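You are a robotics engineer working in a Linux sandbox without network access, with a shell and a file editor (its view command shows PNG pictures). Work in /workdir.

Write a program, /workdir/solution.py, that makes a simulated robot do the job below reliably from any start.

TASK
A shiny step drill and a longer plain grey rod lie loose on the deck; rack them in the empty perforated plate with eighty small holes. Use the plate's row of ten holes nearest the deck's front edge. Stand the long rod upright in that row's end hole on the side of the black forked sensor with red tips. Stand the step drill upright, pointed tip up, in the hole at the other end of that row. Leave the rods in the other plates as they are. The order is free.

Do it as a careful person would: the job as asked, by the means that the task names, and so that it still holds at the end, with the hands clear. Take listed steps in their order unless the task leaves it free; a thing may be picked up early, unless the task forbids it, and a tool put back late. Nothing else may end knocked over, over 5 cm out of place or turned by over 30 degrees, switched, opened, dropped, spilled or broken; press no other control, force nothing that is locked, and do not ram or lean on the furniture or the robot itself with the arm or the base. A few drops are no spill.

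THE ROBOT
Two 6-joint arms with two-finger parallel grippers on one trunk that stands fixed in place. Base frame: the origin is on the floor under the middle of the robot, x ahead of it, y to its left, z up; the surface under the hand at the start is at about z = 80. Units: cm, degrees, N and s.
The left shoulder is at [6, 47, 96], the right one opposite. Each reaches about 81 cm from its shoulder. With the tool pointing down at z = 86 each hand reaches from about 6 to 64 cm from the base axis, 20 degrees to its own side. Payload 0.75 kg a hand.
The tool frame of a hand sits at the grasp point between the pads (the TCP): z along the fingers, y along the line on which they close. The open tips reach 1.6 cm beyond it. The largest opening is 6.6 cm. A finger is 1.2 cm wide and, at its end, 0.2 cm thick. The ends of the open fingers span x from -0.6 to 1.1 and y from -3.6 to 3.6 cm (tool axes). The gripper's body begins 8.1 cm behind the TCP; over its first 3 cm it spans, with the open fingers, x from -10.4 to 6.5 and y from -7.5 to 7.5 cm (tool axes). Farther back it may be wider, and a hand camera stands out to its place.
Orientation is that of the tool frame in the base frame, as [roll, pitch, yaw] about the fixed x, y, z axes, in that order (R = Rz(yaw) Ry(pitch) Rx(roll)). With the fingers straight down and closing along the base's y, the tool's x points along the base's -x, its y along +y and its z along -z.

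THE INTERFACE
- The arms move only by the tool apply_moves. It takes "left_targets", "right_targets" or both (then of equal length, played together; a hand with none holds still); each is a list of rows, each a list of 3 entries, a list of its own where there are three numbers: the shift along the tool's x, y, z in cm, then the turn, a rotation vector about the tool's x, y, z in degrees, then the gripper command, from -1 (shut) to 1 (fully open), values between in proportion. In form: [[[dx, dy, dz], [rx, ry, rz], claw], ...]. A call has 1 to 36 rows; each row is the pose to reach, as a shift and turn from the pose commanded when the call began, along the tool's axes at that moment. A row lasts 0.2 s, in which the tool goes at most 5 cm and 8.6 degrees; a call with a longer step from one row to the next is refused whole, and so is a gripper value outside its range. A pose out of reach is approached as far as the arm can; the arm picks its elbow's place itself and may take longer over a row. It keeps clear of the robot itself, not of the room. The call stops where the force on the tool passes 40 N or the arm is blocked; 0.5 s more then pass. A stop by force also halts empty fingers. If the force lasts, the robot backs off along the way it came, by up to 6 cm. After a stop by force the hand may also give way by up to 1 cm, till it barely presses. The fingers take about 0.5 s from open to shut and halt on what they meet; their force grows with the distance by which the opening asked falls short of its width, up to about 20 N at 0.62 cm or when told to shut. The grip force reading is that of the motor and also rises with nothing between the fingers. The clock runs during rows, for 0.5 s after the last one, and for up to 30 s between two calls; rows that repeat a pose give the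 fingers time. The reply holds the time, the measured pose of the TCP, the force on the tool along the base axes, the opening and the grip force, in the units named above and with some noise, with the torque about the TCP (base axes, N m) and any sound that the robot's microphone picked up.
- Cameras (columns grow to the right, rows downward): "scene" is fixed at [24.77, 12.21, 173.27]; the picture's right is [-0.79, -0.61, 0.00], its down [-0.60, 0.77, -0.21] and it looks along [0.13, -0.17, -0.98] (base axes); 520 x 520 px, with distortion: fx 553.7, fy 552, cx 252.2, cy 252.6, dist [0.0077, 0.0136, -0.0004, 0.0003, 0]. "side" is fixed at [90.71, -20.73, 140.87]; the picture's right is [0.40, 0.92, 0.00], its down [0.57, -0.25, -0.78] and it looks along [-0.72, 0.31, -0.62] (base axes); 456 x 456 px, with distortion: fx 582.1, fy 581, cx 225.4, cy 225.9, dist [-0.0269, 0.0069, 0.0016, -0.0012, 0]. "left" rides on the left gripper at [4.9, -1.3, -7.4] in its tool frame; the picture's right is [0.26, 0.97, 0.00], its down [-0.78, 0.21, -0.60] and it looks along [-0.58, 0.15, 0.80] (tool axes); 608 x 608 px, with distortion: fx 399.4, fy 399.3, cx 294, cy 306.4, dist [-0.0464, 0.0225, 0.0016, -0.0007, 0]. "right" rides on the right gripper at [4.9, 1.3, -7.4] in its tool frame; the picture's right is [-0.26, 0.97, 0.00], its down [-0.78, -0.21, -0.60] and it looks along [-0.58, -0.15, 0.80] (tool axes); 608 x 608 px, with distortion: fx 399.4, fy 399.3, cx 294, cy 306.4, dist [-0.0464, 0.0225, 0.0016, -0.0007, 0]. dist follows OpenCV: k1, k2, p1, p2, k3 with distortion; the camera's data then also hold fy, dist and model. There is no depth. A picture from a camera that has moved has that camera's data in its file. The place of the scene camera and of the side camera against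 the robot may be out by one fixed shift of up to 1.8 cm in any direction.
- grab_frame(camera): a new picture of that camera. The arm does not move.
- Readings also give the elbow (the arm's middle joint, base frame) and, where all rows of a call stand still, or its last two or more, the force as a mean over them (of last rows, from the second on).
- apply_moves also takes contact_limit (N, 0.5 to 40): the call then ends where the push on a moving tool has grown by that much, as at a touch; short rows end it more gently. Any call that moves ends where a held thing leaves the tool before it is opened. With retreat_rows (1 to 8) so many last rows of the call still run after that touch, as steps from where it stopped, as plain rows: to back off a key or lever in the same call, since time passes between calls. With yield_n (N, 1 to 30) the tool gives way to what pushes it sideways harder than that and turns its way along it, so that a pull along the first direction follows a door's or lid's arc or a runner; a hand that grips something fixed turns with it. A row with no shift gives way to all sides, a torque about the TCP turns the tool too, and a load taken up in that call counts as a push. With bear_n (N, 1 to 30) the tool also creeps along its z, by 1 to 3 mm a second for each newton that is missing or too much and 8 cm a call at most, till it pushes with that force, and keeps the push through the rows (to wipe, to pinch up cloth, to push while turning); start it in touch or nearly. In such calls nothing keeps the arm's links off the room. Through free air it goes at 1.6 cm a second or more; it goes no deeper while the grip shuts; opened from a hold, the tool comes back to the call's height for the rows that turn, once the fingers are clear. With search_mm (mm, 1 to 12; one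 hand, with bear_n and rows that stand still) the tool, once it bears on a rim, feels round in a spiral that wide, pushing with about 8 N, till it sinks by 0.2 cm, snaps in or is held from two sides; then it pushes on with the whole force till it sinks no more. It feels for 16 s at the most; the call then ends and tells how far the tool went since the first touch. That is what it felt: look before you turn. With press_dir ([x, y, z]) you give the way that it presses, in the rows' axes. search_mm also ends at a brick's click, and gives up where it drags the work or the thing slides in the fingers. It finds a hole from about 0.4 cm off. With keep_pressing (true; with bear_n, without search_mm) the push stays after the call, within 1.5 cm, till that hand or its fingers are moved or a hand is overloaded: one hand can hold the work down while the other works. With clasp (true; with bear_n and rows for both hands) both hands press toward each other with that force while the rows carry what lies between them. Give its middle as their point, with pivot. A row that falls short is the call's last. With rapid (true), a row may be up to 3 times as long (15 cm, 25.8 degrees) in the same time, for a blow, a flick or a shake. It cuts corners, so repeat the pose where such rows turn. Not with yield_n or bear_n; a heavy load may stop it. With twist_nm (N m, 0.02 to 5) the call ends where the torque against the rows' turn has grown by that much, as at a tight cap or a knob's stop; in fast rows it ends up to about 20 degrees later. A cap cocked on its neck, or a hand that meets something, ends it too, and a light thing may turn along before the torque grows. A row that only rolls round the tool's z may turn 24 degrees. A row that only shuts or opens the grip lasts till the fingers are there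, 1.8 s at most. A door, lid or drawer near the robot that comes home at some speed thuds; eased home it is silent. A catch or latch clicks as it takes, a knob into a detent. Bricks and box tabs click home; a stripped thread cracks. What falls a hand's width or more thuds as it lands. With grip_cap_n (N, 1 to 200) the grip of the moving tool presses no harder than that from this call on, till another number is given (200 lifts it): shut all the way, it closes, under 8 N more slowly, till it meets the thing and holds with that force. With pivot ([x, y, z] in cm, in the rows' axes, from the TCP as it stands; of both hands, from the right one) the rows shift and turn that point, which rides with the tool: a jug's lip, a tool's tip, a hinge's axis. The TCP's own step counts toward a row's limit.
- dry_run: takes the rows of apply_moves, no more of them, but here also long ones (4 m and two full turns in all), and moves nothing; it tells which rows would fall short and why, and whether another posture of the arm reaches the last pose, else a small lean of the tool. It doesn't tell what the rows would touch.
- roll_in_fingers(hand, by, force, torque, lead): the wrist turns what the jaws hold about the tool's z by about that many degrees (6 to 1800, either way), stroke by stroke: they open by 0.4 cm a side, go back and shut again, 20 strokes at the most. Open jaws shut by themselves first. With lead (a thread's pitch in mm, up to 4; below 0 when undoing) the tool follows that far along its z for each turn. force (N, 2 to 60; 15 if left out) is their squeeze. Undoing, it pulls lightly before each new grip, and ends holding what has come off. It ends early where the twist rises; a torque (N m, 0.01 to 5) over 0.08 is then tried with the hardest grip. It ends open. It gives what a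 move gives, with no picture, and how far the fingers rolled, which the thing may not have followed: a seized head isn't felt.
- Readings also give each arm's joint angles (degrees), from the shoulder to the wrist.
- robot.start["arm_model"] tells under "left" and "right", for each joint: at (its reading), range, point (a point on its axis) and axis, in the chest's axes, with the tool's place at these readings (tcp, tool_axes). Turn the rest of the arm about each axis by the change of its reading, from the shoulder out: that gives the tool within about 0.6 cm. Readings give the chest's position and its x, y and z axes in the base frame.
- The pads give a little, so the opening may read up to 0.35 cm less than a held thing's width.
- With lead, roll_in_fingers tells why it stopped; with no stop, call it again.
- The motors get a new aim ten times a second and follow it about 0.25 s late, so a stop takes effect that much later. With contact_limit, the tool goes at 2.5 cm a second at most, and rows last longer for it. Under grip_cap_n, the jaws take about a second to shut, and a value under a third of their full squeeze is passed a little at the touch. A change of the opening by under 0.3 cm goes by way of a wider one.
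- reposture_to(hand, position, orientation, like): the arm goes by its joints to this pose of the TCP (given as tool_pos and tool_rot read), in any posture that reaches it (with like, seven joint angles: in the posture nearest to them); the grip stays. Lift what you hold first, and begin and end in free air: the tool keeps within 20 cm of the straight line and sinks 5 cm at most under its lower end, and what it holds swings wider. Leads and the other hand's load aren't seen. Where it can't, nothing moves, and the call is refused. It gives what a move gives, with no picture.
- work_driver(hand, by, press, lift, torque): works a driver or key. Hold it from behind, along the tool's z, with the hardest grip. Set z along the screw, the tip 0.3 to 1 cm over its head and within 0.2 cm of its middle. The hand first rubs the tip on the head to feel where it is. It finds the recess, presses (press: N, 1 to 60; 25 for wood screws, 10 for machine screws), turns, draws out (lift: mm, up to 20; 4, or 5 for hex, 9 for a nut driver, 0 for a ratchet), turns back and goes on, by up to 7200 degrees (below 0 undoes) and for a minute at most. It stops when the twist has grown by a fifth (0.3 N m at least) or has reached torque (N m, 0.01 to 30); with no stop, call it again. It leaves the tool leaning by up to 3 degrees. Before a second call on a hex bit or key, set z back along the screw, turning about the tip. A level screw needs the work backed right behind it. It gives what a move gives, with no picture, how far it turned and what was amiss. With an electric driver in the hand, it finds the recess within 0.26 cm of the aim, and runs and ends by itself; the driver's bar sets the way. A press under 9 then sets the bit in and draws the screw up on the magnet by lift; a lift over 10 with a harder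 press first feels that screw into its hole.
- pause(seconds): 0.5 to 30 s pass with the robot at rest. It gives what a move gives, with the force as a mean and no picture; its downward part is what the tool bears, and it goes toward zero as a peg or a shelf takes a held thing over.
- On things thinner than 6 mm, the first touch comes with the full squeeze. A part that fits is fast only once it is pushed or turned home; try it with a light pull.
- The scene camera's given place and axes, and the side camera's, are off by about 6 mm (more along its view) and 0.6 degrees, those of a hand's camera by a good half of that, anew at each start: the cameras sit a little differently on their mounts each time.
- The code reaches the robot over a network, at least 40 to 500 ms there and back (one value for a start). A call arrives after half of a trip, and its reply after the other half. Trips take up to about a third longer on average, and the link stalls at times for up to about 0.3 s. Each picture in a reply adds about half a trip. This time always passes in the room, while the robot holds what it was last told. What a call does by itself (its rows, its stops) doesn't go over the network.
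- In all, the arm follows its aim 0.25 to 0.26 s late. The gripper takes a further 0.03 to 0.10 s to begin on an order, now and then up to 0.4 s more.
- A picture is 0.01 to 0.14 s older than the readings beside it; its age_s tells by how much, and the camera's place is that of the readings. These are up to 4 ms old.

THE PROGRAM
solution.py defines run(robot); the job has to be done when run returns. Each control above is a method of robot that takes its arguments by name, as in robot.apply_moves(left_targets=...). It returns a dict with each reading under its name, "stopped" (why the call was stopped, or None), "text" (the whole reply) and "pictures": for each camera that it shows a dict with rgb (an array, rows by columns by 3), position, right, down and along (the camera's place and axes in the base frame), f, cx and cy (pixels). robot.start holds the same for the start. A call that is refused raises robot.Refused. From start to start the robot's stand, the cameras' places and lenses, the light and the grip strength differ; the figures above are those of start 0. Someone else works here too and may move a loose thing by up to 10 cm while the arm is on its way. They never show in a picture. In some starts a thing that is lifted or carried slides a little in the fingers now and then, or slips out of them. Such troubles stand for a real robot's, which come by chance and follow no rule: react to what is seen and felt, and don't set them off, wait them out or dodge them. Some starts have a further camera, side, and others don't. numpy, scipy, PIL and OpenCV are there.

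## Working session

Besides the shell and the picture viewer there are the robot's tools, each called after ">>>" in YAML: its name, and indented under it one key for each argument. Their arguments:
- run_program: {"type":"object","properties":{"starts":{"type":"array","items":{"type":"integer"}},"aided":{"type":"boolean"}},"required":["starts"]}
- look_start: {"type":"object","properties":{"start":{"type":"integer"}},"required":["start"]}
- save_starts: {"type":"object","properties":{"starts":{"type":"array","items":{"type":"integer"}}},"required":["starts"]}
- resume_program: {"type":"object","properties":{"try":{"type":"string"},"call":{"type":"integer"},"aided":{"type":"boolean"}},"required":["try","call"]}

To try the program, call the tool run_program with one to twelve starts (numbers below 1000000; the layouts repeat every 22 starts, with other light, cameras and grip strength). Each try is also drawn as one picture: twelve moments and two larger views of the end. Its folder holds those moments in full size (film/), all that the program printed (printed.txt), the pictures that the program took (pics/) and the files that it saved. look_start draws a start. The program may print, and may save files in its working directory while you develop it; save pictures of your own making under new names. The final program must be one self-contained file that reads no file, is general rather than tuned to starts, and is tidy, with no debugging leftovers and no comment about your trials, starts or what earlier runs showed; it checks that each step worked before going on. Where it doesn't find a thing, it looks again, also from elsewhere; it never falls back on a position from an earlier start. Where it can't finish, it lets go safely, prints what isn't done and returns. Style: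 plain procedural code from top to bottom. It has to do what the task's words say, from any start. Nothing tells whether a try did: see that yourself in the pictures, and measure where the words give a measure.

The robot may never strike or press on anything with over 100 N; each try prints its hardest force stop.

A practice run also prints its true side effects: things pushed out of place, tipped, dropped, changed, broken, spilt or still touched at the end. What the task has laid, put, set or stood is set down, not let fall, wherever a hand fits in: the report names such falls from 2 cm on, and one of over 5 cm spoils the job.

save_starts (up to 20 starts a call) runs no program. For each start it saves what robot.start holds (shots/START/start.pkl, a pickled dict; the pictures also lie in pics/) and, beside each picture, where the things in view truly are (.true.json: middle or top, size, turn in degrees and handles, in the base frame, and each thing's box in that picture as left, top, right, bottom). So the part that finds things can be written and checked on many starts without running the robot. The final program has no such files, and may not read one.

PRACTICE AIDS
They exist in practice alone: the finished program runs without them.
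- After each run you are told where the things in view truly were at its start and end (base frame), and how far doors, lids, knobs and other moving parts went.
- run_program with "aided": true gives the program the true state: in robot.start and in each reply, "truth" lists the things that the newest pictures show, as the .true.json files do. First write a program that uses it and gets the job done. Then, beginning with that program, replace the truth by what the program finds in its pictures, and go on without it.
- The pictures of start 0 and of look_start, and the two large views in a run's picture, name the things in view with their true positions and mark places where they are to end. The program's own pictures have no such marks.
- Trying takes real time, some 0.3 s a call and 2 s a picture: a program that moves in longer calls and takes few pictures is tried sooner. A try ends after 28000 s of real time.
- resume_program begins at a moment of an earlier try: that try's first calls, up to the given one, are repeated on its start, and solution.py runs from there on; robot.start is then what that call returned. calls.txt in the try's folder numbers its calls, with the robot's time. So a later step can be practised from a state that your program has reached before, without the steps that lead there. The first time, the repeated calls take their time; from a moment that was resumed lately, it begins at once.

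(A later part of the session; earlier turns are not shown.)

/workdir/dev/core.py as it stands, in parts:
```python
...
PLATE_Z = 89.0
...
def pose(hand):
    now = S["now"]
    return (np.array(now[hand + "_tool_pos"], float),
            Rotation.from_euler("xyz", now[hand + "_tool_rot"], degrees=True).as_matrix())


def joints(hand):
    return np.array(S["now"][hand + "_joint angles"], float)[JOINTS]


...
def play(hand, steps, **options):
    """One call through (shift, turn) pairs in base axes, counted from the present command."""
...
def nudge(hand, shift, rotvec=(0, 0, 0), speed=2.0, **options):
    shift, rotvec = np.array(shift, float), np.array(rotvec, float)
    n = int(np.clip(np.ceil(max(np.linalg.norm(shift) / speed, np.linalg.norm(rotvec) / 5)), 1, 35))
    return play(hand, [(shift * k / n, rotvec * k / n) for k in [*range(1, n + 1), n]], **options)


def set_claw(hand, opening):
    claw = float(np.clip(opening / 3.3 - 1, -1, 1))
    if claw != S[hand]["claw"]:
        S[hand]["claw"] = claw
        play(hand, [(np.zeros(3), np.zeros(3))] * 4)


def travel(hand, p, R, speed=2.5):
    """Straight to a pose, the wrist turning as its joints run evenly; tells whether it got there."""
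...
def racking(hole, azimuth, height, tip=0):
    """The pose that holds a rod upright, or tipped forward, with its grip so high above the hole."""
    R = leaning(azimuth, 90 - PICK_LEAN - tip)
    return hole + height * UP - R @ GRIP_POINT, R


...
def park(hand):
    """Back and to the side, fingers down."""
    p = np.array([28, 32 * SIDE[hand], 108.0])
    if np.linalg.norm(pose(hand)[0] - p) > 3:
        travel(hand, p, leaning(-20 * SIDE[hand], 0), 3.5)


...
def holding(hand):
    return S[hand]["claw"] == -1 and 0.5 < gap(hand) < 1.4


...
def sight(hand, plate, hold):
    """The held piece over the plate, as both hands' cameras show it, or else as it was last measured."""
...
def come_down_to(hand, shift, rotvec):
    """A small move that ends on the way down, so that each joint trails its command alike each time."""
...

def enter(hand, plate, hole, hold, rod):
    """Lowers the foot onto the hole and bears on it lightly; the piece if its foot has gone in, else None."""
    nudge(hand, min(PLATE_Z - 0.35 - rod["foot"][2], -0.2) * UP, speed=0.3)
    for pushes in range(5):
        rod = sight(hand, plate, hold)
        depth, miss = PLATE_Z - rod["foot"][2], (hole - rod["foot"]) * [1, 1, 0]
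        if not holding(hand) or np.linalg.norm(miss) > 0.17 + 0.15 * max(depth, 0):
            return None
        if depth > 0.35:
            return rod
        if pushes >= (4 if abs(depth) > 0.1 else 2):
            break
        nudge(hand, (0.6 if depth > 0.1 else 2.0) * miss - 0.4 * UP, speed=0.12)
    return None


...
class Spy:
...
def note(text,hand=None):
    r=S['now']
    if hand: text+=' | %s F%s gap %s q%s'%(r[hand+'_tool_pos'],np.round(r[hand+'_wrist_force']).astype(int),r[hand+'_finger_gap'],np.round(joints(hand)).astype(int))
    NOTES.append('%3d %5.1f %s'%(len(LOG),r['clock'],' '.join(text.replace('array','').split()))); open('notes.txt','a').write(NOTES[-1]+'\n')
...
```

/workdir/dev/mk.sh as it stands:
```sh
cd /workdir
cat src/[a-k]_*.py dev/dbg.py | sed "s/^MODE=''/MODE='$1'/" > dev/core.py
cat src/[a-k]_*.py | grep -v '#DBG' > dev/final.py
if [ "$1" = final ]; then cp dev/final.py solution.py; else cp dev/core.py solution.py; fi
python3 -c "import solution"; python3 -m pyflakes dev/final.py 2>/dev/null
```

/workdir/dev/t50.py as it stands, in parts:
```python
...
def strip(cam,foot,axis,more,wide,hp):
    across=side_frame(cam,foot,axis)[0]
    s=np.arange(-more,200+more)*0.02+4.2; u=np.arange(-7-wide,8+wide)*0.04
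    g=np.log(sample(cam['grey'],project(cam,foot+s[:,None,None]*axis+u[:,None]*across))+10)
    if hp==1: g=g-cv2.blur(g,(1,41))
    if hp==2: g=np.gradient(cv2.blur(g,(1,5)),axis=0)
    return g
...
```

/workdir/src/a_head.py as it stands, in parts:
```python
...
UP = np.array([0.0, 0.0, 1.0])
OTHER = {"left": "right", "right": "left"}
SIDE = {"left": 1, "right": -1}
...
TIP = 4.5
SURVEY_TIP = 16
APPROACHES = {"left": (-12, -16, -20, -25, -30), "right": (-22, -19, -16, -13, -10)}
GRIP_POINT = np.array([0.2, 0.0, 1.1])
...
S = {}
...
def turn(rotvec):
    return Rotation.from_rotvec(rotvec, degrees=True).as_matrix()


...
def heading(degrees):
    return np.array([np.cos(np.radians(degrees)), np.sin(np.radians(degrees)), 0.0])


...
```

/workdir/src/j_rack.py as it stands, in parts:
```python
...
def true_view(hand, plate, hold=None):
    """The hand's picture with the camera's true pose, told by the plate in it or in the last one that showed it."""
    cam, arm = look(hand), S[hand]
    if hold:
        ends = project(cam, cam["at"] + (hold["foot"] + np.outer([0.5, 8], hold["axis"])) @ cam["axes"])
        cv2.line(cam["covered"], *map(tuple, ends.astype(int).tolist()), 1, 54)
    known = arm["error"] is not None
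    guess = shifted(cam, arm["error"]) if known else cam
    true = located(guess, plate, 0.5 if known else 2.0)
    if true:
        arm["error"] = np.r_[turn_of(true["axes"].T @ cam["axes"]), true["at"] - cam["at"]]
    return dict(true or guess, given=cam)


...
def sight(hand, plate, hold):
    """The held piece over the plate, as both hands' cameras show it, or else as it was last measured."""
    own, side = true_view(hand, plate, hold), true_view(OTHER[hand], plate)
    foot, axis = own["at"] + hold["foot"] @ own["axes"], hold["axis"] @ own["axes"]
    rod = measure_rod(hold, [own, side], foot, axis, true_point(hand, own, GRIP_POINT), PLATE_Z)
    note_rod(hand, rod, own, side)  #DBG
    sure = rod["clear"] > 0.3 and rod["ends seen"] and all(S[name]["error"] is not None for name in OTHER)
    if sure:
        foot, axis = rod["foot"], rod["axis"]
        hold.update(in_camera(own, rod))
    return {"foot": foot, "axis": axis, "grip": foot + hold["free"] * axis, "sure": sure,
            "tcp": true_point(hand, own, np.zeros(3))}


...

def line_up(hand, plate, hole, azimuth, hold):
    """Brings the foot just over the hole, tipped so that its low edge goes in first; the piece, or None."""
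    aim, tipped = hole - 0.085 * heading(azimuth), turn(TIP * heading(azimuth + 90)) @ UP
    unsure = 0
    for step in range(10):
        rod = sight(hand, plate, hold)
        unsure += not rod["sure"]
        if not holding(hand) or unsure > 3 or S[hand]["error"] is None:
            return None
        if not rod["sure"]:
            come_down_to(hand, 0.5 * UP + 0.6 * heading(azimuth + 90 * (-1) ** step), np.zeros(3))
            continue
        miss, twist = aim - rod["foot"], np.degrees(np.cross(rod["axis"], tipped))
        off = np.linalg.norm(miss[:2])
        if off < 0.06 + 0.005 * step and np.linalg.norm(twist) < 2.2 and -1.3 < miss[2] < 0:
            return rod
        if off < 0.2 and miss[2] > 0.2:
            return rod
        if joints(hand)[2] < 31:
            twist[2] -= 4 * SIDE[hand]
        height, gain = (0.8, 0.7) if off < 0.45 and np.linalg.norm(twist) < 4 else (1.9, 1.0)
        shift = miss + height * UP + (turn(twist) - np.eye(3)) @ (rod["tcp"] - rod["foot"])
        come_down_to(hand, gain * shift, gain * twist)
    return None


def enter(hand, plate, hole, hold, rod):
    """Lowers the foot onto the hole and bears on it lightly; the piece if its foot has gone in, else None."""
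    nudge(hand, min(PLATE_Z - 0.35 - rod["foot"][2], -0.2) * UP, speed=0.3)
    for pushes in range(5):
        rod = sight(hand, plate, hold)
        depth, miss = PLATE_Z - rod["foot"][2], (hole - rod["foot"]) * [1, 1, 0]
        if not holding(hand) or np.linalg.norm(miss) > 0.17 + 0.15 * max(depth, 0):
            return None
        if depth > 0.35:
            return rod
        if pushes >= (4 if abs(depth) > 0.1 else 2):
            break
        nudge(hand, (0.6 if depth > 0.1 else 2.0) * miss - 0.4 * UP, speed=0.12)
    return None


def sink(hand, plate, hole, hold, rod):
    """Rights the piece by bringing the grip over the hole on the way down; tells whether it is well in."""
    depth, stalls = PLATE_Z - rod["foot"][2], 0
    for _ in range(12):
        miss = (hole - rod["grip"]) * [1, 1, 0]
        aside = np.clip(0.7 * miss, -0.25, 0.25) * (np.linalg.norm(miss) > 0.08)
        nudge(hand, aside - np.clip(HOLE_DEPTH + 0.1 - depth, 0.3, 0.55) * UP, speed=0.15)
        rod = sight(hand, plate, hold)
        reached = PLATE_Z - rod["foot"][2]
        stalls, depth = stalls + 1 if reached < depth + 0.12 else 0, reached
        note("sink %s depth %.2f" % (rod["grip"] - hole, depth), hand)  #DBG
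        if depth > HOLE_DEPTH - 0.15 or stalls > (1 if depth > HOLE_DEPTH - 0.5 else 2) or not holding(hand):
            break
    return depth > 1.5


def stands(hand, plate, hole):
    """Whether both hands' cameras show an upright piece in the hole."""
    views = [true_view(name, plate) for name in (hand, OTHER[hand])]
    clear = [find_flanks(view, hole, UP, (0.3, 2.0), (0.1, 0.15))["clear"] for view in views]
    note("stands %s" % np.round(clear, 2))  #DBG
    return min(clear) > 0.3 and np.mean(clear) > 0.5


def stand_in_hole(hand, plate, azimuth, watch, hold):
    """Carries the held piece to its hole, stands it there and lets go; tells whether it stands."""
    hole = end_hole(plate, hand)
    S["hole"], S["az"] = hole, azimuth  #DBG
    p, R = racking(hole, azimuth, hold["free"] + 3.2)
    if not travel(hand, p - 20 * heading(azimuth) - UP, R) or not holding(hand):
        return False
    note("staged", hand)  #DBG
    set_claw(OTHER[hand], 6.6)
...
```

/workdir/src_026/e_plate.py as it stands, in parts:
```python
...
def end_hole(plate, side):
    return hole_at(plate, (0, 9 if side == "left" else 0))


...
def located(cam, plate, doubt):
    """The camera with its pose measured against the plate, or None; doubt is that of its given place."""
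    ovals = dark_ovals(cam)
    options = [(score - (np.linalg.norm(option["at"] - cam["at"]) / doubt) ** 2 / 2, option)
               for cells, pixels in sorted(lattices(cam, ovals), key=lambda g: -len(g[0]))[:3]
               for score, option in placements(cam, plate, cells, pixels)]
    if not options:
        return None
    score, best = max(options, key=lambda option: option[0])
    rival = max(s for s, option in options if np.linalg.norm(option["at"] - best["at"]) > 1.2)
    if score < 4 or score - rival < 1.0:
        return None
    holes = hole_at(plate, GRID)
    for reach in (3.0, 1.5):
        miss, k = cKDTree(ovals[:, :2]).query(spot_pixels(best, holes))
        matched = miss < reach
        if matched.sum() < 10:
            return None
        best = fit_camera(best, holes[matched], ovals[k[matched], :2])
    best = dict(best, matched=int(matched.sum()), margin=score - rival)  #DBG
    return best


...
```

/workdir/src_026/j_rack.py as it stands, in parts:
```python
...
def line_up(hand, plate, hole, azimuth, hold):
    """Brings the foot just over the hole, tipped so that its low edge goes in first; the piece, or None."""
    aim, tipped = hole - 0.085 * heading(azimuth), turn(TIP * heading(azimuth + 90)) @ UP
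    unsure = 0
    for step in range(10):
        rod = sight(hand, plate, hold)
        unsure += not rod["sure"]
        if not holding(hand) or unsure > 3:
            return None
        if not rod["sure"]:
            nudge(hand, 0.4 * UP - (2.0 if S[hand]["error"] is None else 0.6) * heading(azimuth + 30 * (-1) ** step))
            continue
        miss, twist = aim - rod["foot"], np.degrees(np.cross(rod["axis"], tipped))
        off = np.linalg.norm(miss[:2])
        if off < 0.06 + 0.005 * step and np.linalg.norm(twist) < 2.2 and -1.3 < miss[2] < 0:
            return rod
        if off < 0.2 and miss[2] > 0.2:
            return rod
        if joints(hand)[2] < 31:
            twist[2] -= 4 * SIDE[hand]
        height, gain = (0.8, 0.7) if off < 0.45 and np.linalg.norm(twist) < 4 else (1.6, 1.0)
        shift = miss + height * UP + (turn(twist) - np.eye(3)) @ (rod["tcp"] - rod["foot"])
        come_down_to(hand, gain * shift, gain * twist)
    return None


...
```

```bash
cd /workdir && python3 - <<'E'
p='src/j_rack.py'; s=open(p).read()
a=s.index('def stand_in_hole')
s=s[:a]+'''def approach(hand, plate, azimuth, watch, hold):
    """Counts the holes from where the plate's edges show, hovers before the hole and brings in the watcher."""
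    hole, other = end_hole(plate, hand), OTHER[hand]
    S[hand]["error"] = S[other]["error"] = None
    park(other)
    for back, inward in ((12, 5), (9.5, 4), (14, 6.5)):
        if S[hand]["error"] is None and holding(hand):
            place = hole - [back, inward * SIDE[hand], 0]
            travel(hand, *racking(place, -10 * SIDE[hand], hold["free"] + 4.5, 10))
            v = true_view(hand, plate, hold); note("survey n%s m%.1f %s" % (v.get("matched"), v.get("margin", -1), S[hand]["error"]), hand)  #DBG
            if False:  #DBG
                true_view(hand, plate, hold)
    if S[hand]["error"] is None or not holding(hand):
        return False
    set_claw(other, 6.6)
    return (travel(hand, *racking(hole - 4.5 * heading(azimuth), azimuth, hold["free"] + 3.5, 8), 1.5)
            and travel(other, *watch))


def stand_in_hole(hand, plate, azimuth, watch, hold):
    """Carries the held piece to its hole, stands it there and lets go; tells whether it stands."""
    hole = end_hole(plate, hand)
    S["hole"], S["az"] = hole, azimuth  #DBG
    p, R = racking(hole, azimuth, hold["free"] + 3.2)
    if not travel(hand, p - 20 * heading(azimuth) - UP, R) or not holding(hand):
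        return False
    note("staged", hand)  #DBG
    rod, done = None, False
    for _ in range(6):
        if rod is None and not approach(hand, plate, azimuth, watch, hold):
            break
        if rod is None: note("hover", hand)  #DBG
        rod = line_up(hand, plate, hole, azimuth, hold)
        entered = rod and enter(hand, plate, hole, hold, rod)
        if entered and sink(hand, plate, hole, hold, entered) and holding(hand):
            set_claw(hand, 3.0)
        if not holding(hand):
            set_claw(hand, 4.0)
            nudge(hand, 4.5 * UP - 6 * heading(azimuth), speed=0.8)
            done = stands(hand, plate, hole)
            break
        nudge(hand, (4.5 if entered else 2.5) * UP, speed=0.5)
    here, R = pose(hand)
    travel(hand, (here - 9 * heading(azimuth)) * [1, 1, 0] + (p[2] + 4) * UP, R)
    park(OTHER[hand])
    return done


'''
s=s.replace('''            v = true_view(hand, plate, hold); note("survey n%s m%.1f %s" % (v.get("matched"), v.get("margin", -1), S[hand]["error"]), hand)  #DBG
            if False:  #DBG
                true_view(hand, plate, hold)
''','''            true_view(hand, plate, hold)
            note("survey %s %s" % (S.pop("lock", None), S[hand]["error"]), hand)  #DBG
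''')
s=s.replace('''        arm["error"] = np.r_''','''        S["lock"] = "n%d m%.1f" % (true["matched"], true["margin"])  #DBG
        arm["error"] = np.r_''')
s=s.replace(''' or unsure > 3 or S[hand]["error"] is None:''',''' or unsure > 3:''')
s=s.replace('''all(S[name]["error"] is not None for name in OTHER)''','''S[OTHER[hand]]["error"] is not None''')
open(p,'w').write(s)
p='src/a_head.py'; s=open(p).read()
s=s.replace('SURVEY_TIP = 16\n',''); open(p,'w').write(s)
p='src/e_plate.py'; s=open(p).read()
s=s.replace('score - rival < 1.0:','score - rival < 1.5:'); open(p,'w').write(s)
E
sh dev/mk.sh; cat > /tmp/rim.py <<'E'

def run(robot):
    robot = Spy(robot); S.update(robot=robot, now=robot.start)
    print(list(robot.start)[:50])
E
head -c 600 runs/027_start112/calls.txt; grep -n '' runs/027_start112/calls.txt | sed -n '116,121p;143,147p' | cut -c1-120
```

```text
1 3.0 s apply_moves
2 7.5 s apply_moves
3 9.3 s apply_moves
4 9.8 s grab_frame
5 14.5 s apply_moves
6 15.5 s apply_moves
7 20.1 s apply_moves
8 21.6 s apply_moves
9 22.0 s grab_frame
10 24.3 s apply_moves
11 24.6 s grab_frame
12 26.6 s apply_moves
13 27.0 s grab_frame
14 29.2 s apply_moves
15 30.5 s apply_moves
16 33.3 s apply_moves
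17 35.2 s apply_moves
18 38.3 s apply_moves
19 38.7 s grab_frame
20 43.4 s apply_moves
21 47.5 s apply_moves
22 48.8 s apply_moves
23 53.3 s apply_moves
24 54.4 s apply_moves
25 57.6 s apply_moves
26 57.9 s grab_frame
27 58.5 s grab_frame
28 62.7 s apply_moves
29 6116:116 208.0 s apply_moves
117:117 208.4 s grab_frame
118:118 209.1 s grab_frame
119:119 211.4 s apply_moves
120:120 211.7 s grab_frame
121:121 212.4 s grab_frame
143:143 240.9 s apply_moves
144:144 241.3 s grab_frame
145:145 241.9 s grab_frame
146:146 244.1 s apply_moves
147:147 244.4 s grab_frame
```

```bash
cd /workdir && grep -rl search_mm --include=*.pkl --include=*.py --include=*.txt . | head -20; ls dev | tr '\n' ' '; ls runs | cut -c1-3 | uniq | tr '\n' ' '
```

```text
./runs/008_start0/solution.py
./runs/008_start0/log.pkl
base.py brief.py c_deck_old.py calls.py cases.py core.py dbg.py final.py lib.py m1.png m2.png mk.sh mont.py p1.py p2.py p3.py p4.py plate0.py replay.py summ.py t1.py t10.py t11.py t12.py t13.py t14.py t15.py t16.py t17.py t18.py t19.py t2.py t20.py t21.py t22.py t23.py t24.py t25.py t26.py t27.py t28.py t29.py t3.py t30.py t31.py t32.py t33.py t34.py t35.py t36.py t37.py t38.py t39.py t4.py t40.py t41.py t42.py t43.py t44.py t45.py t46.py t47.py t48.py t49.py t5.py t50.py t51.py t52.py t53.py t54.py t55.py t56.py t57.py t6.py t7.py t8.py t9.py 003 004 005 006 007 008 009 010 011 012 013 014 015 016 017 018 021 022 023 024 025 026 027 
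```

```bash
cd /workdir && grep -n -B6 -A8 search_mm runs/008_start0/solution.py | cut -c1-170; head -c 1800 runs/008_start0/printed.txt
```

```text
874-                nudge(hand,-0.5*UP,speed=0.12); show(hand,'down')
875-                own,s1=true_view(hand,plate); side_,s2=true_view(OTHER[hand],plate)
876-                foot=own['at']+hold['foot']@own['axes']
877-                print('DOWN',s1,s2,foot-hole,np.degrees(np.cross(hold['axis']@own['axes'],UP)),tr(kind))
878-                if k==2 and foot[2]>PLATE_Z-0.3:
879-                    d=pose(hand)[1].T@-UP
880:                    S['now']=robot.apply_moves(**{hand+'_targets':[[[0,0,0],[0,0,0],-1]]*3},bear_n=5,search_mm=3,press_dir=d.tolist()); show(hand,'search'); print(S['
881-                    own,s1=true_view(hand,plate); side_,s2=true_view(OTHER[hand],plate)
882-                    foot=own['at']+hold['foot']@own['axes']
883-                    print('DOWN',s1,s2,foot-hole,np.degrees(np.cross(hold['axis']@own['axes'],UP)),tr(kind))
884-                    break
885-            if foot[2]>PLATE_Z-1: return
886-            set_claw(hand,3.0); show(hand,'open'); look(hand); look(OTHER[hand])
887-            nudge(hand,-6*heading(az)+4*UP,speed=0.8); show(hand,'back'); look(hand); look(OTHER[hand]); print(tr(kind))
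888-            nudge(hand,-6*heading(az)+6*UP); set_claw(hand,6.6)
{'corner': array([56.36, -7.51, 89.  ]), 'axes': array([[ 1.  ,  0.02,  0.  ],
       [-0.02,  1.  ,  0.  ],
       [ 0.  ,  0.  ,  1.  ]])} left
{'middle': array([ 33.21, -10.49,  80.12]), 'to_foot': array([ 1.  , -0.07,  0.  ]), 'length': np.float64(8.09999999999997), 'flutes': np.float32(6.192002), 'contrast': np.float32(70.048096)}
picked False right t 13.9 [31.84, -8.88, 86.7] [179.1, -29.7, -3.0] F [-4.6, -12.6, 3.3] gap 6.6 0.0 q [ 67.7  23.5 101.2 -37.   51.9 -86.7] None
{'middle': array([28.95, -2.76, 80.34]), 'to_foot': array([ 0.94, -0.35,  0.  ]), 'length': np.float64(8.14999999999997), 'flutes': np.float32(6.733965), 'contrast': np.float32(34.12497)}
picked True right t 43.5 [27.31, -0.25, 91.07] [178.5, -30.4, -20.7] F [0.8, 0.9, -9.5] gap 1.03 19.6 q [ 76.7  38.1  66.7 -30.3  82.4 -76.2] None
   end 0.08 0.82
   end -0.02 0.8
   clear [1.0]
hold [ 3.95 -0.25  4.29] [-0.88 -0.01 -0.48] 4.815442401606432
staged right t 51.5 [41.72, -1.29, 100.94] [178.0, 60.8, 155.5] F [-8.9, -23.1, -3.4] gap 1.03 20.4 q [ 69.5  46.6  46.4 -60.7  90.   94.6] None
watch left t 56.8 [53.59, 11.0, 98.4] [-179.0, 44.5, 93.1] F [-18.0, 9.0, -2.2] gap 6.6 0.0 q [ 25.   35.8  62.2  43.3  65.7 -75.1] None
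hover right t 59.7 [55.54, -7.43, 97.87] [-179.4, 59.7, 157.4] F [-19.6, -24.6, -2.3] gap 1.03 19.9 q [ 54.   52.4  40.7 -59.6  77.5  85.8] None
   end 0.04 0.77
   end 0.02 0.78
   clear [0.52, 0.73]
sight True True hold [-1.31 -5.9  10.08] [0.23 0.97 0.11] err [-1.28  1.35  4.47 -1.44  0.15 -0.33]
LINE [-0.58 -0.16  2.95] tilt [ 1.61 -2.48  0.  ] az -19.829345727027736 -22.841317926403462
 right t 59.7 [55.54, -7.43, 97.87] [-179.4, 59.7, 157.4] F [-19.6, -24.6, -2.3] gap 1.03 19.9 q [ 54.   52.4  40.7 -59.6  77.5  85.8] None
   end 0.0 0.83
   end 0.0 0.83
   clear [0.55, 0.93]
```

```bash
cd /workdir && cat > dev/exp1.py <<'E'

def enter(hand, plate, hole, hold, rod):
    rng=np.random.default_rng(3); az=S['az']
    if hold['kind'] not in KINDS: return enter0(hand,plate,hole,hold,rod)
    for trial in range(TRIALS):
        off=0.16*heading(az+trial*137.5)
        rod=line_up(hand,plate,hole+off,az,hold)
        if rod is None: break
        nudge(hand, min(PLATE_Z - 0.35 - rod["foot"][2], -0.2) * UP, speed=0.3)
        rod=sight(hand,plate,hold); t0=S['now']['clock']; f0=rod['foot']-hole
        if PLATE_Z-rod['foot'][2]>0.15: note('TRIAL in at once')
        elif trial%2==0:
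            d=pose(hand)[1].T@-UP
            play(hand,[(np.zeros(3),np.zeros(3))]*3,bear_n=4,search_mm=3,press_dir=d.tolist()); txt=S['now']['text']
            note('TEXT '+str(S['now']['stopped'])+' // '+' '.join(l for l in txt.split('\n') if 'felt' in l or 'search' in l or 'sank' in l)[:260],hand)
            rod=sight(hand,plate,hold); note('TRIAL search %s -> %s %.1fs'%(f0,rod['foot']-hole,S['now']['clock']-t0))
        else:
            for k in range(6):
                miss=(hole-0.02*heading(az)-rod['foot'])*[1,1,0]
                come_down_to(hand,0.8*miss,np.zeros(3)); rod=sight(hand,plate,hold)
                if PLATE_Z-rod['foot'][2]>0.12: break
            nudge(hand,-0.4*UP,speed=0.12); rod=sight(hand,plate,hold)
            note('TRIAL taps %d %s -> %s %.1fs'%(k+1,f0,rod['foot']-hole,S['now']['clock']-t0))
        nudge(hand,(PLATE_Z+2.5-rod['foot'][2])*UP,speed=0.5)
    return enter0(hand,plate,hole,hold,line_up(hand,plate,hole,az,hold))
KINDS=('drill','rod'); TRIALS=6
E
(sed 's/^def enter(/def enter0(/' dev/core.py; cat dev/exp1.py) > solution.py; python3 -c "import solution"
```

```text
(no output)
```

>>> run_program:
  starts: [110,112]

```text
start 110: the program ran to its end; ended at 613 s after 454 calls; force stops 0; side effects: none; picture: runs/028_start110/film.png
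truly, at the start (base frame, cm): long carbide rod middle [30.6, 10.0, 80.5], turned -90.0 degrees; plate D row 1 hole 1 top [56.2, 8.3, 86.5], turned -89.0 degrees; step drill middle [32.4, -8.0, 80.5], turned -90.0 degrees; plate D row 1 hole 10 top [56.4, -7.2, 86.5], turned -89.0 degrees; eighty-hole perforated plate middle [62.4, 0.6, 87.6], turned -89.0 degrees; jaws drawer middle [40.2, 23.5, 68.7], slid to 0.0 (shut 0.0, open 42.0)
truly, at the end (base frame, cm): long carbide rod middle [56.0, 8.2, 92.4], turned 68.0 degrees; plate D row 1 hole 1 top [56.1, 8.1, 86.5], turned -89.0 degrees; step drill middle [56.2, -7.4, 90.6], turned 76.0 degrees; plate D row 1 hole 10 top [56.3, -7.4, 86.5], turned -89.0 degrees; green start button middle [48.6, -38.5, 85.0], slid to -0.0 (shut 0.0, open 0.4); blue count clear button middle [48.6, -48.5, 85.0], slid to -0.0 (shut 0.0, open 0.4); cell light switch middle [48.2, -55.6, 85.2], turned to 90.0 degrees (shut 0.0, open 90.0); jaws drawer middle [40.2, 23.5, 68.7], slid to 0.0 (shut 0.0, open 42.0)
truly, parts that move: jaws drawer slides from 0 (shut) to 420 (open) mm: 0 at the start, 0 to 0 on the way, 0 at the end; green start button slides from 0 (shut) to 4 (open) mm: -0 at the start, -0 to -0 on the way, -0 at the end; black stop button slides from 0 (shut) to 4 (open) mm: -0 at the start, -0 to -0 on the way, -0 at the end; blue count clear button slides from 0 (shut) to 4 (open) mm: -0 at the start, -0 to -0 on the way, -0 at the end; console emergency stop slides from 0 (shut) to 8 (open) mm: 0 at the start, 0 to 0 on the way, 0 at the end; cell light switch turns from 0 (shut) to 90 (open) degrees: 90 at the start, 90 to 90 on the way, 90 at the end; main switch turns from 0 (shut) to 90 (open) degrees: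 90 at the start, 90 to 90 on the way, 90 at the end; collets drawer slides from 0 (shut) to 420 (open) mm: 0 at the start, 0 to 0 on the way, 0 at the end
The drill stands in its hole.
The rod stands in its hole.

start 112: the program ran to its end; ended at 896 s after 562 calls; force stops 0; side effects: none; picture: runs/028_start112/film.png
truly, at the start (base frame, cm): long carbide rod middle [30.6, 5.0, 80.5], turned -90.0 degrees; plate D row 1 hole 1 top [56.2, 3.3, 86.5], turned -89.0 degrees; step drill middle [32.4, -13.0, 80.5], turned -90.0 degrees; plate D row 1 hole 10 top [56.4, -12.2, 86.5], turned -89.0 degrees; jaws drawer middle [40.2, 18.5, 68.7], slid to 0.0 (shut 0.0, open 42.0); eighty-hole perforated plate middle [62.4, -4.4, 87.6], turned -89.0 degrees
truly, at the end (base frame, cm): long carbide rod middle [56.0, 3.2, 92.4], turned 37.0 degrees; plate D row 1 hole 1 top [56.1, 3.1, 86.5], turned -89.0 degrees; step drill middle [56.2, -12.4, 90.6], turned 119.0 degrees; plate D row 1 hole 10 top [56.3, -12.4, 86.5], turned -89.0 degrees; green start button middle [48.6, -43.5, 85.0], slid to -0.0 (shut 0.0, open 0.4); cell light switch middle [48.2, -60.6, 85.2], turned to 90.0 degrees (shut 0.0, open 90.0); jaws drawer middle [40.2, 18.5, 68.7], slid to 0.0 (shut 0.0, open 42.0)
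truly, parts that move: jaws drawer slides from 0 (shut) to 420 (open) mm: 0 at the start, 0 to 0 on the way, 0 at the end; green start button slides from 0 (shut) to 4 (open) mm: -0 at the start, -0 to -0 on the way, -0 at the end; black stop button slides from 0 (shut) to 4 (open) mm: -0 at the start, -0 to -0 on the way, -0 at the end; console emergency stop slides from 0 (shut) to 8 (open) mm: 0 at the start, 0 to 0 on the way, 0 at the end; cell light switch turns from 0 (shut) to 90 (open) degrees: 90 at the start, 90 to 90 on the way, 90 at the end; blue count clear button slides from 0 (shut) to 4 (open) mm: -0 at the start, -0 to -0 on the way, -0 at the end
The drill stands in its hole.
The rod stands in its hole.
```

```bash
cd /workdir && for s in 110 112; do grep -h 'TRIAL\|TEXT\|survey\|STOP' runs/028_start$s/notes.txt | cut -c1-260 | sed 's/ | \[.*//' ; grep -A1 ' hover ' runs/028_start$s/notes.txt | grep foot | cut -c1-120; done
```

```text
 24  47.0 survey n41 m6.4 [-0.43 -0.4 3.67 -0.27 -0.2 -0.4 ]
 53  99.1 TEXT None //
 55  99.1 TRIAL search [ 0.28 -0.01 0.05] -> [ 0.43 -0.02 -0.01] 17.6s
 85 134.3 TRIAL taps 4 [-0.09 0.17 0.03] -> [-0.05 -0.01 -0.67] 18.0s
 98 156.2 STOP stopped in row 3 (right hand): it sank and bears again, or is held from two sides; the commanded pose is now the measured one
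 98 156.2 TEXT stopped in row 3 (right hand): it sank and bears again, or is held from two sides; the commanded pose is now the measured one // stopped in row 3 (right hand): it sank and bears again, or is held from two sides; the commanded pose is now the mea
100 156.2 TRIAL search [-0.06 -0.15 0.05] -> [-0.02 0.03 -1.67] 8.4s
127 187.7 TRIAL taps 3 [0.07 0.14 0.03] -> [-0.07 -0.03 -0.58] 14.0s
143 209.4 STOP stopped in row 3 (right hand): it sank and bears again, or is held from two sides; the commanded pose is now the measured one
143 209.4 TEXT stopped in row 3 (right hand): it sank and bears again, or is held from two sides; the commanded pose is now the measured one // stopped in row 3 (right hand): it sank and bears again, or is held from two sides; the commanded pose is now the mea
145 209.4 TRIAL search [-0.07 0.04 -0.03] -> [-0.05 -0.01 -1.76] 4.3s
175 245.0 TRIAL taps 4 [ 0.23 -0.15 0.06] -> [-0.05 -0.04 -0.58] 18.0s
246 339.4 survey n59 m6.5 [-1.49 -2.88 -0.65 -0.6 -0.86 0.42]
275 374.4 TRIAL in at once
299 401.7 TRIAL taps 2 [-0.08 0.04 -0.11] -> [-0.07 0.07 -0.77] 10.1s
321 441.6 STOP stopped in row 3 (left hand): it sank and bears again, or is held from two sides; the commanded pose is now the measured one
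321 441.6 TEXT stopped in row 3 (left hand): it sank and bears again, or is held from two sides; the commanded pose is now the measured one // stopped in row 3 (left hand): it sank and bears again, or is held from two sides; the commanded pose is now the measu
323 441.6 TRIAL search [ 0.07 -0.19 -0.07] -> [-0.05 0.04 -2.58] 15.5s
359 484.8 TRIAL taps 1 [ 0. 0.2 -0.01] -> [-0.01 0.07 -0.42] 6.4s
381 527.1 TEXT None //
383 527.1 TRIAL search [-0.13 -0.05 -0.11] -> [-0.19 -0.03 -0.13] 17.6s
413 562.0 TRIAL taps 4 [ 0.12 -0.07 -0.06] -> [-0.11 0.03 -0.15] 17.9s
 29  54.7 foot [-5.28 0.51 3.64] lean [9.6 0.6] free 4.90 clear 0.91 end 0.00 2.09 n51/72 m7/5 elbow 57
252 348.1 foot [-4.25 -1.17 2.79] lean [ 6.2 -0.5] free 5.63 clear 0.86 end 0.00 2.84 n62/64 m7/5 elbow 86
 19  39.9 STOP stopped in row 10 (right hand): the held thing left the tool; the commanded pose is now the measured one
 41  80.1 survey n47 m5.0 [ 5.81 3.57 -3.83 -0.12 0.63 0.04]
 74 137.6 TEXT None //
 76 137.6 TRIAL search [ 0.16 -0.03 0.08] -> [ 0.24 -0.81 0.03] 11.2s
103 175.1 TRIAL taps 3 [-0.03 0.07 0.04] -> [-0.03 -0.03 -0.45] 17.1s
125 209.9 STOP stopped in row 3 (right hand): it sank and bears again, or is held from two sides; the commanded pose is now the measured one
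125 209.9 TEXT stopped in row 3 (right hand): it sank and bears again, or is held from two sides; the commanded pose is now the measured one // stopped in row 3 (right hand): it sank and bears again, or is held from two sides; the commanded pose is now the mea
127 209.9 TRIAL search [ 0.02 -0.09 0.08] -> [-0.06 0.04 -1.33] 5.5s
163 261.1 TRIAL taps 6 [0.2 0.03 0.08] -> [-0.04 -0.02 -0.55] 30.0s
179 295.5 STOP stopped in row 3 (right hand): it sank and bears again, or is held from two sides; the commanded pose is now the measured one
179 295.5 TEXT stopped in row 3 (right hand): it sank and bears again, or is held from two sides; the commanded pose is now the measured one // stopped in row 3 (right hand): it sank and bears again, or is held from two sides; the commanded pose is now the mea
181 295.5 TRIAL search [-0.1 -0.04 0. ] -> [-0.24 0.2 -2.67] 13.9s
205 328.6 TRIAL taps 1 [ 0.06 -0.11 0.04] -> [-0.06 -0.03 -0.58] 7.5s
260 414.8 STOP stopped in row 9 (left hand): the held thing left the tool; the commanded pose is now the measured one
274 439.3 STOP stopped in row 11 (left hand): the held thing left the tool; the commanded pose is now the measured one
290 467.8 STOP stopped in row 14 (left hand): the held thing left the tool; the commanded pose is now the measured one
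312 514.2 survey n59 m6.8 [-1.4 -3.94 -1.55 -0.09 -0.69 0.76]
360 596.7 TEXT None //
362 596.7 TRIAL search [ 0.19 -0.09 0.02] -> [0.47 0.1 0.03] 13.7s
401 652.1 TRIAL taps 5 [-0.13 0.14 -0.04] -> [-0.1 0.09 -0.75] 25.9s
429 697.4 STOP stopped in row 3 (left hand): it sank and bears again, or is held from two sides; the commanded pose is now the measured one
429 697.4 TEXT stopped in row 3 (left hand): it sank and bears again, or is held from two sides; the commanded pose is now the measured one // stopped in row 3 (left hand): it sank and bears again, or is held from two sides; the commanded pose is now the measu
431 697.4 TRIAL search [-0.14 -0.02 0.04] -> [-0.05 -0.03 -2.53] 6.5s
473 759.0 TRIAL taps 4 [ 0.15 -0. 0.02] -> [-0.05 0.05 -0.51] 21.3s
492 797.5 STOP stopped in row 3 (left hand): it sank and bears again, or is held from two sides; the commanded pose is now the measured one
492 797.5 TEXT stopped in row 3 (left hand): it sank and bears again, or is held from two sides; the commanded pose is now the measured one // stopped in row 3 (left hand): it sank and bears again, or is held from two sides; the commanded pose is now the measu
494 797.5 TRIAL search [-0.12 -0.05 -0.03] -> [-0.18 0.03 -0.15] 13.4s
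518 830.4 TRIAL taps 2 [ 0.14 -0.07 0.01] -> [-0.01 0.09 -0.45] 12.4s
 47  89.9 foot [-4.52 1.03 3.13] lean [11.1 -6.3] free 4.32 clear 0.87 end 0.00 1.70 n45/73 m7/6 elbow 59
318 523.9 foot [-4.35 -1. 3.75] lean [ 5.3 -1.7] free 5.31 clear 0.86 end 0.00 2.73 n56/66 m7/6 elbow 75
```

```bash
cd /workdir && python3 - <<'E'
import re
for s in (110,112):
    L=open('runs/028_start%d/notes.txt'%s).read().split('\n')
    for i,l in enumerate(L):
        m=re.search(r'TRIAL taps (\d)',l)
        if m:
            n=int(m[1]); print(s,' '.join('[%s|%s]'%(re.search(r'foot \[(.*?)\]',x)[1].strip(),re.search(r'lean \[(.*?)\]',x)[1].split()[0]) for x in L[i-n-2:i]))
E
```

```text
110 [-0.13 0.15 0.03|3.9] [-0.07 0.18 0.03|3.9] [-0.06 0.15 0.02|3.5] [-0.13 -0.06 -0.04|3.8] [-0.06 -0.03 -0.21|4.2] [-0.05 -0.02 -0.67|4.2]
110 [0.04 0.15 0.03|4.1] [-0.03 0.11 0.03|4.5] [-0.01 0.12 0.04|4.1] [-0.05 -0.05 -0.31|5.1] [-0.06 -0.04 -0.58|5.6]
110 [0.26 -0.1 0.06|3.9] [-0.15 0.16 0.02|4.] [-0.08 -0.05 -0.04|4.6] [-0.13 -0.08 -0.04|5.4] [-0.03 -0.07 -0.14|5.3] [-0.04 -0.06 -0.58|5.6]
110 [-0.09 0.02 -0.11|4.1] [0.18 -0.02 -0.03|2.4] [-0.08 0.06 -0.48|2.4] [-0.08 0.05 -0.77|2.4]
110 [-0.03 0.19 -0.01|4.7] [-0.06 0.05 -0.18|5.1] [-0.02 0.07 -0.42|4.8]
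110 [0.13 -0.04 -0.06|5.3] [-0.04 -0.38 -0.05|5.4] [-0.33 -0.11 -0.11|9.1] [-0.17 0.23 -0.|9.1] [-0.15 -0.01 -0.15|9.9] [-0.12 0.01 -0.15|11.7]
112 [-0.06 0.06 0.04|5.8] [-0.03 0.07 0.05|5.6] [-0.03 0.07 0.04|5.2] [-0.01 -0.05 -0.18|5.] [-0.01 -0.04 -0.45|4.9]
112 [0.17 0.1 0.08|3.6] [-0.15 0.17 0.06|5.3] [-0.17 -0.04 -0.01|7.7] [-0.16 -0.05 0.01|9.] [-0.08 -0.02 -0.02|8.5] [-0.02 -0.04 -0.03|8.6] [-0.01 -0.03 -0.29|9.5] [-0.03 -0.03 -0.55|9.9]
112 [0.09 -0.08 0.04|4.8] [-0.02 -0.04 -0.3|5.1] [-0.05 -0.05 -0.58|6.1]
112 [-0.15 0.12 -0.04|5.3] [-0.13 -0.09 0.01|5.2] [-0.09 0.01 -0.08|5.7] [-0.05 -0.05 -0.01|5.] [0.07 0.04 0.04|4.4] [-0.08 0.08 -0.31|5.4] [-0.11 0.07 -0.75|6.2]
112 [0.15 0.03 0.02|4.4] [-0.12 -0.33 0.|5.7] [-0.32 -0.08 -0.1|10.1] [-0.18 0.21 0.|8.1] [-0.08 0.07 -0.44|8.4] [-0.05 0.04 -0.51|8.4]
112 [0.15 -0.04 0.01|4.8] [0.04 -0.15 0.05|3.6] [-0.03 0.03 -0.14|3.5] [-0.03 0.08 -0.45|4.1]
```

```bash
cd /workdir && cat > dev/t58.py <<'E'
import glob,re,sys,numpy as np
np.set_printoptions(precision=3,suppress=True)
IN={'drill':[],'rod':[]}; LAND={'drill':[],'rod':[]}
for fn in sorted(glob.glob('runs/%s_*/notes.txt'%sys.argv[1])):
    if '024_start11' in fn: continue
    seq=[]; kind=None
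    for l in open(fn):
        w=l.split()
        if len(w)>3 and w[3]=='az': kind=w[2]
        if w[2]=='foot':
            f=np.array(re.search(r'foot \[(.*?)\]',l)[1].split(),float); a=np.array(re.search(r'lean \[(.*?)\]',l)[1].split(),float); seq.append((kind,f,a))
    for k in IN:
        Q=[np.r_[f[:2]+np.radians(a)*(-f[2]/2),f[2],a] for kk,f,a in seq if kk==k and -1.3<f[2]<-0.35]
        if Q: IN[k].append(np.mean(Q,0))
    for i in range(1,len(seq)-1):
        if seq[i-1][1][2]>0.4 and seq[i][1][2]<0.15 and seq[i][0]==seq[i-1][0] and np.linalg.norm(seq[i][1][:2]-seq[i-1][1][:2])<0.3:
            LAND[seq[i][0]].append(np.r_[seq[i-1][1],seq[i][1],min(seq[i][1][2],seq[i+1][1][2])<-0.3])
for k in IN:
    A=np.array(IN[k]); L=np.array(LAND[k]); rim=L[:,5]>-0.08
    print(k,'in hole',len(A),A.mean(0),A.std(0)[:2],'| drift on rim',rim.sum(),(L[rim,3:5]-L[rim,:2]).mean(0),(L[rim,3:5]-L[rim,:2]).std(0))
    for name,c in(('fore',0),('lat',1)):
        e=np.arange(-0.25,0.2,0.05); print('  before',name,' '.join('%.2f:%d/%d'%(x+.025,L[(L[:,c]>=x)&(L[:,c]<x+.05),6].sum(),((L[:,c]>=x)&(L[:,c]<x+.05)).sum()) for x in e))
E
python3 dev/t58.py '02[2-8]'
```

```text
drill in hole 33 [ 0.008 -0.029 -0.853  4.157 -0.186] [0.022 0.018] | drift on rim 31 [0.087 0.011] [0.086 0.078]
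  before fore -0.23:0/0 -0.18:0/1 -0.13:7/10 -0.08:14/20 -0.03:4/9 0.02:2/5 0.07:0/2 0.12:0/1 0.17:0/0
  before lat -0.23:0/0 -0.18:0/0 -0.13:2/4 -0.08:1/3 -0.03:11/16 0.02:10/16 0.07:5/8 0.12:0/1 0.17:0/2
rod in hole 32 [-0.036  0.064 -0.821  5.209  0.062] [0.037 0.034] | drift on rim 26 [ 0.06  -0.007] [0.076 0.068]
  before fore -0.23:0/0 -0.18:0/3 -0.13:10/16 -0.08:11/17 -0.03:6/9 0.02:0/0 0.07:1/4 0.12:0/1 0.17:0/0
  before lat -0.23:0/0 -0.18:0/0 -0.13:1/1 -0.08:4/8 -0.03:9/12 0.02:12/20 0.07:2/6 0.12:0/3 0.17:0/1
```

```bash
cd /workdir && python3 - <<'E'
p='src/j_rack.py'; s=open(p).read()
a=s.index('def line_up'); b=s.index('def sink')
s=s[:a]+'''def line_up(hand, plate, hole, azimuth, hold):
    """Brings the foot just over the hole, tipped so that its low edge goes in first; the piece, or None."""
    aim = hole - 0.05 * heading(azimuth) + 0.04 * heading(azimuth + 90 * SIDE[hand]) - hold["drift"]
    tipped, unsure = turn(TIP * heading(azimuth + 90)) @ UP, 0
    for step in range(10):
        rod = sight(hand, plate, hold)
        unsure += not rod["sure"]
        if not holding(hand) or unsure > 3:
            return None
        if not rod["sure"]:
            come_down_to(hand, 0.5 * UP + 0.6 * heading(azimuth + 90 * (-1) ** step), np.zeros(3))
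            continue
        miss, twist = aim - rod["foot"], np.degrees(np.cross(rod["axis"], tipped))
        off = np.linalg.norm(miss[:2])
        if off < 0.06 + 0.005 * step and np.linalg.norm(twist) < 2.2 and -0.9 < miss[2] < 0:
            return rod
        if off < 0.2 and miss[2] > 0.2:
            return rod
        if joints(hand)[2] < 31:
            twist[2] -= 4 * SIDE[hand]
        height, gain = (0.55, 0.7) if off < 0.45 and np.linalg.norm(twist) < 4 else (1.9, 1.0)
        shift = miss + height * UP + (turn(twist) - np.eye(3)) @ (rod["tcp"] - rod["foot"])
        come_down_to(hand, shift * [gain, gain, 0.9], gain * twist)
    return None


def enter(hand, plate, hole, hold, above):
    """Lowers the foot onto the hole and bears on it lightly; the piece if its foot has gone in, else None."""
    nudge(hand, min(PLATE_Z - 0.35 - above["foot"][2], -0.2) * UP, speed=0.3)
    depths, stiff = [], pose(hand)[1][:, 1]
    while holding(hand):
        rod = sight(hand, plate, hold)
        depths.append(PLATE_Z - rod["foot"][2])
        miss = (hole - rod["foot"]) * [1, 1, 0]
        if len(depths) == 1:
            hold["drift"] = (hold["drift"] + np.clip(rod["foot"] - above["foot"], -0.2, 0.2) * [1, 1, 0]) / 2
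        if np.linalg.norm(miss) > 0.17 + 0.15 * max(depths[-1], 0):
            break
        if depths[-1] > 0.35:
            return rod
        if len(depths) > 2 and depths[-1] < depths[-2] + 0.08:
            break
        nudge(hand, 0.6 * miss + 1.4 * (depths[-1] < 0.15) * (miss @ stiff) * stiff - 0.4 * UP, speed=0.12)
    return None


'''+s[b:]
s=s.replace('''    rod, done = None, False
''','''    rod, done, hold["drift"] = None, False, 0.05 * heading(azimuth)
''').replace('(4.5 if entered else 2.5) * UP','(4.5 if entered else 2.2) * UP')
open(p,'w').write(s)
E
sh dev/mk.sh
```

```text
(no output)
```

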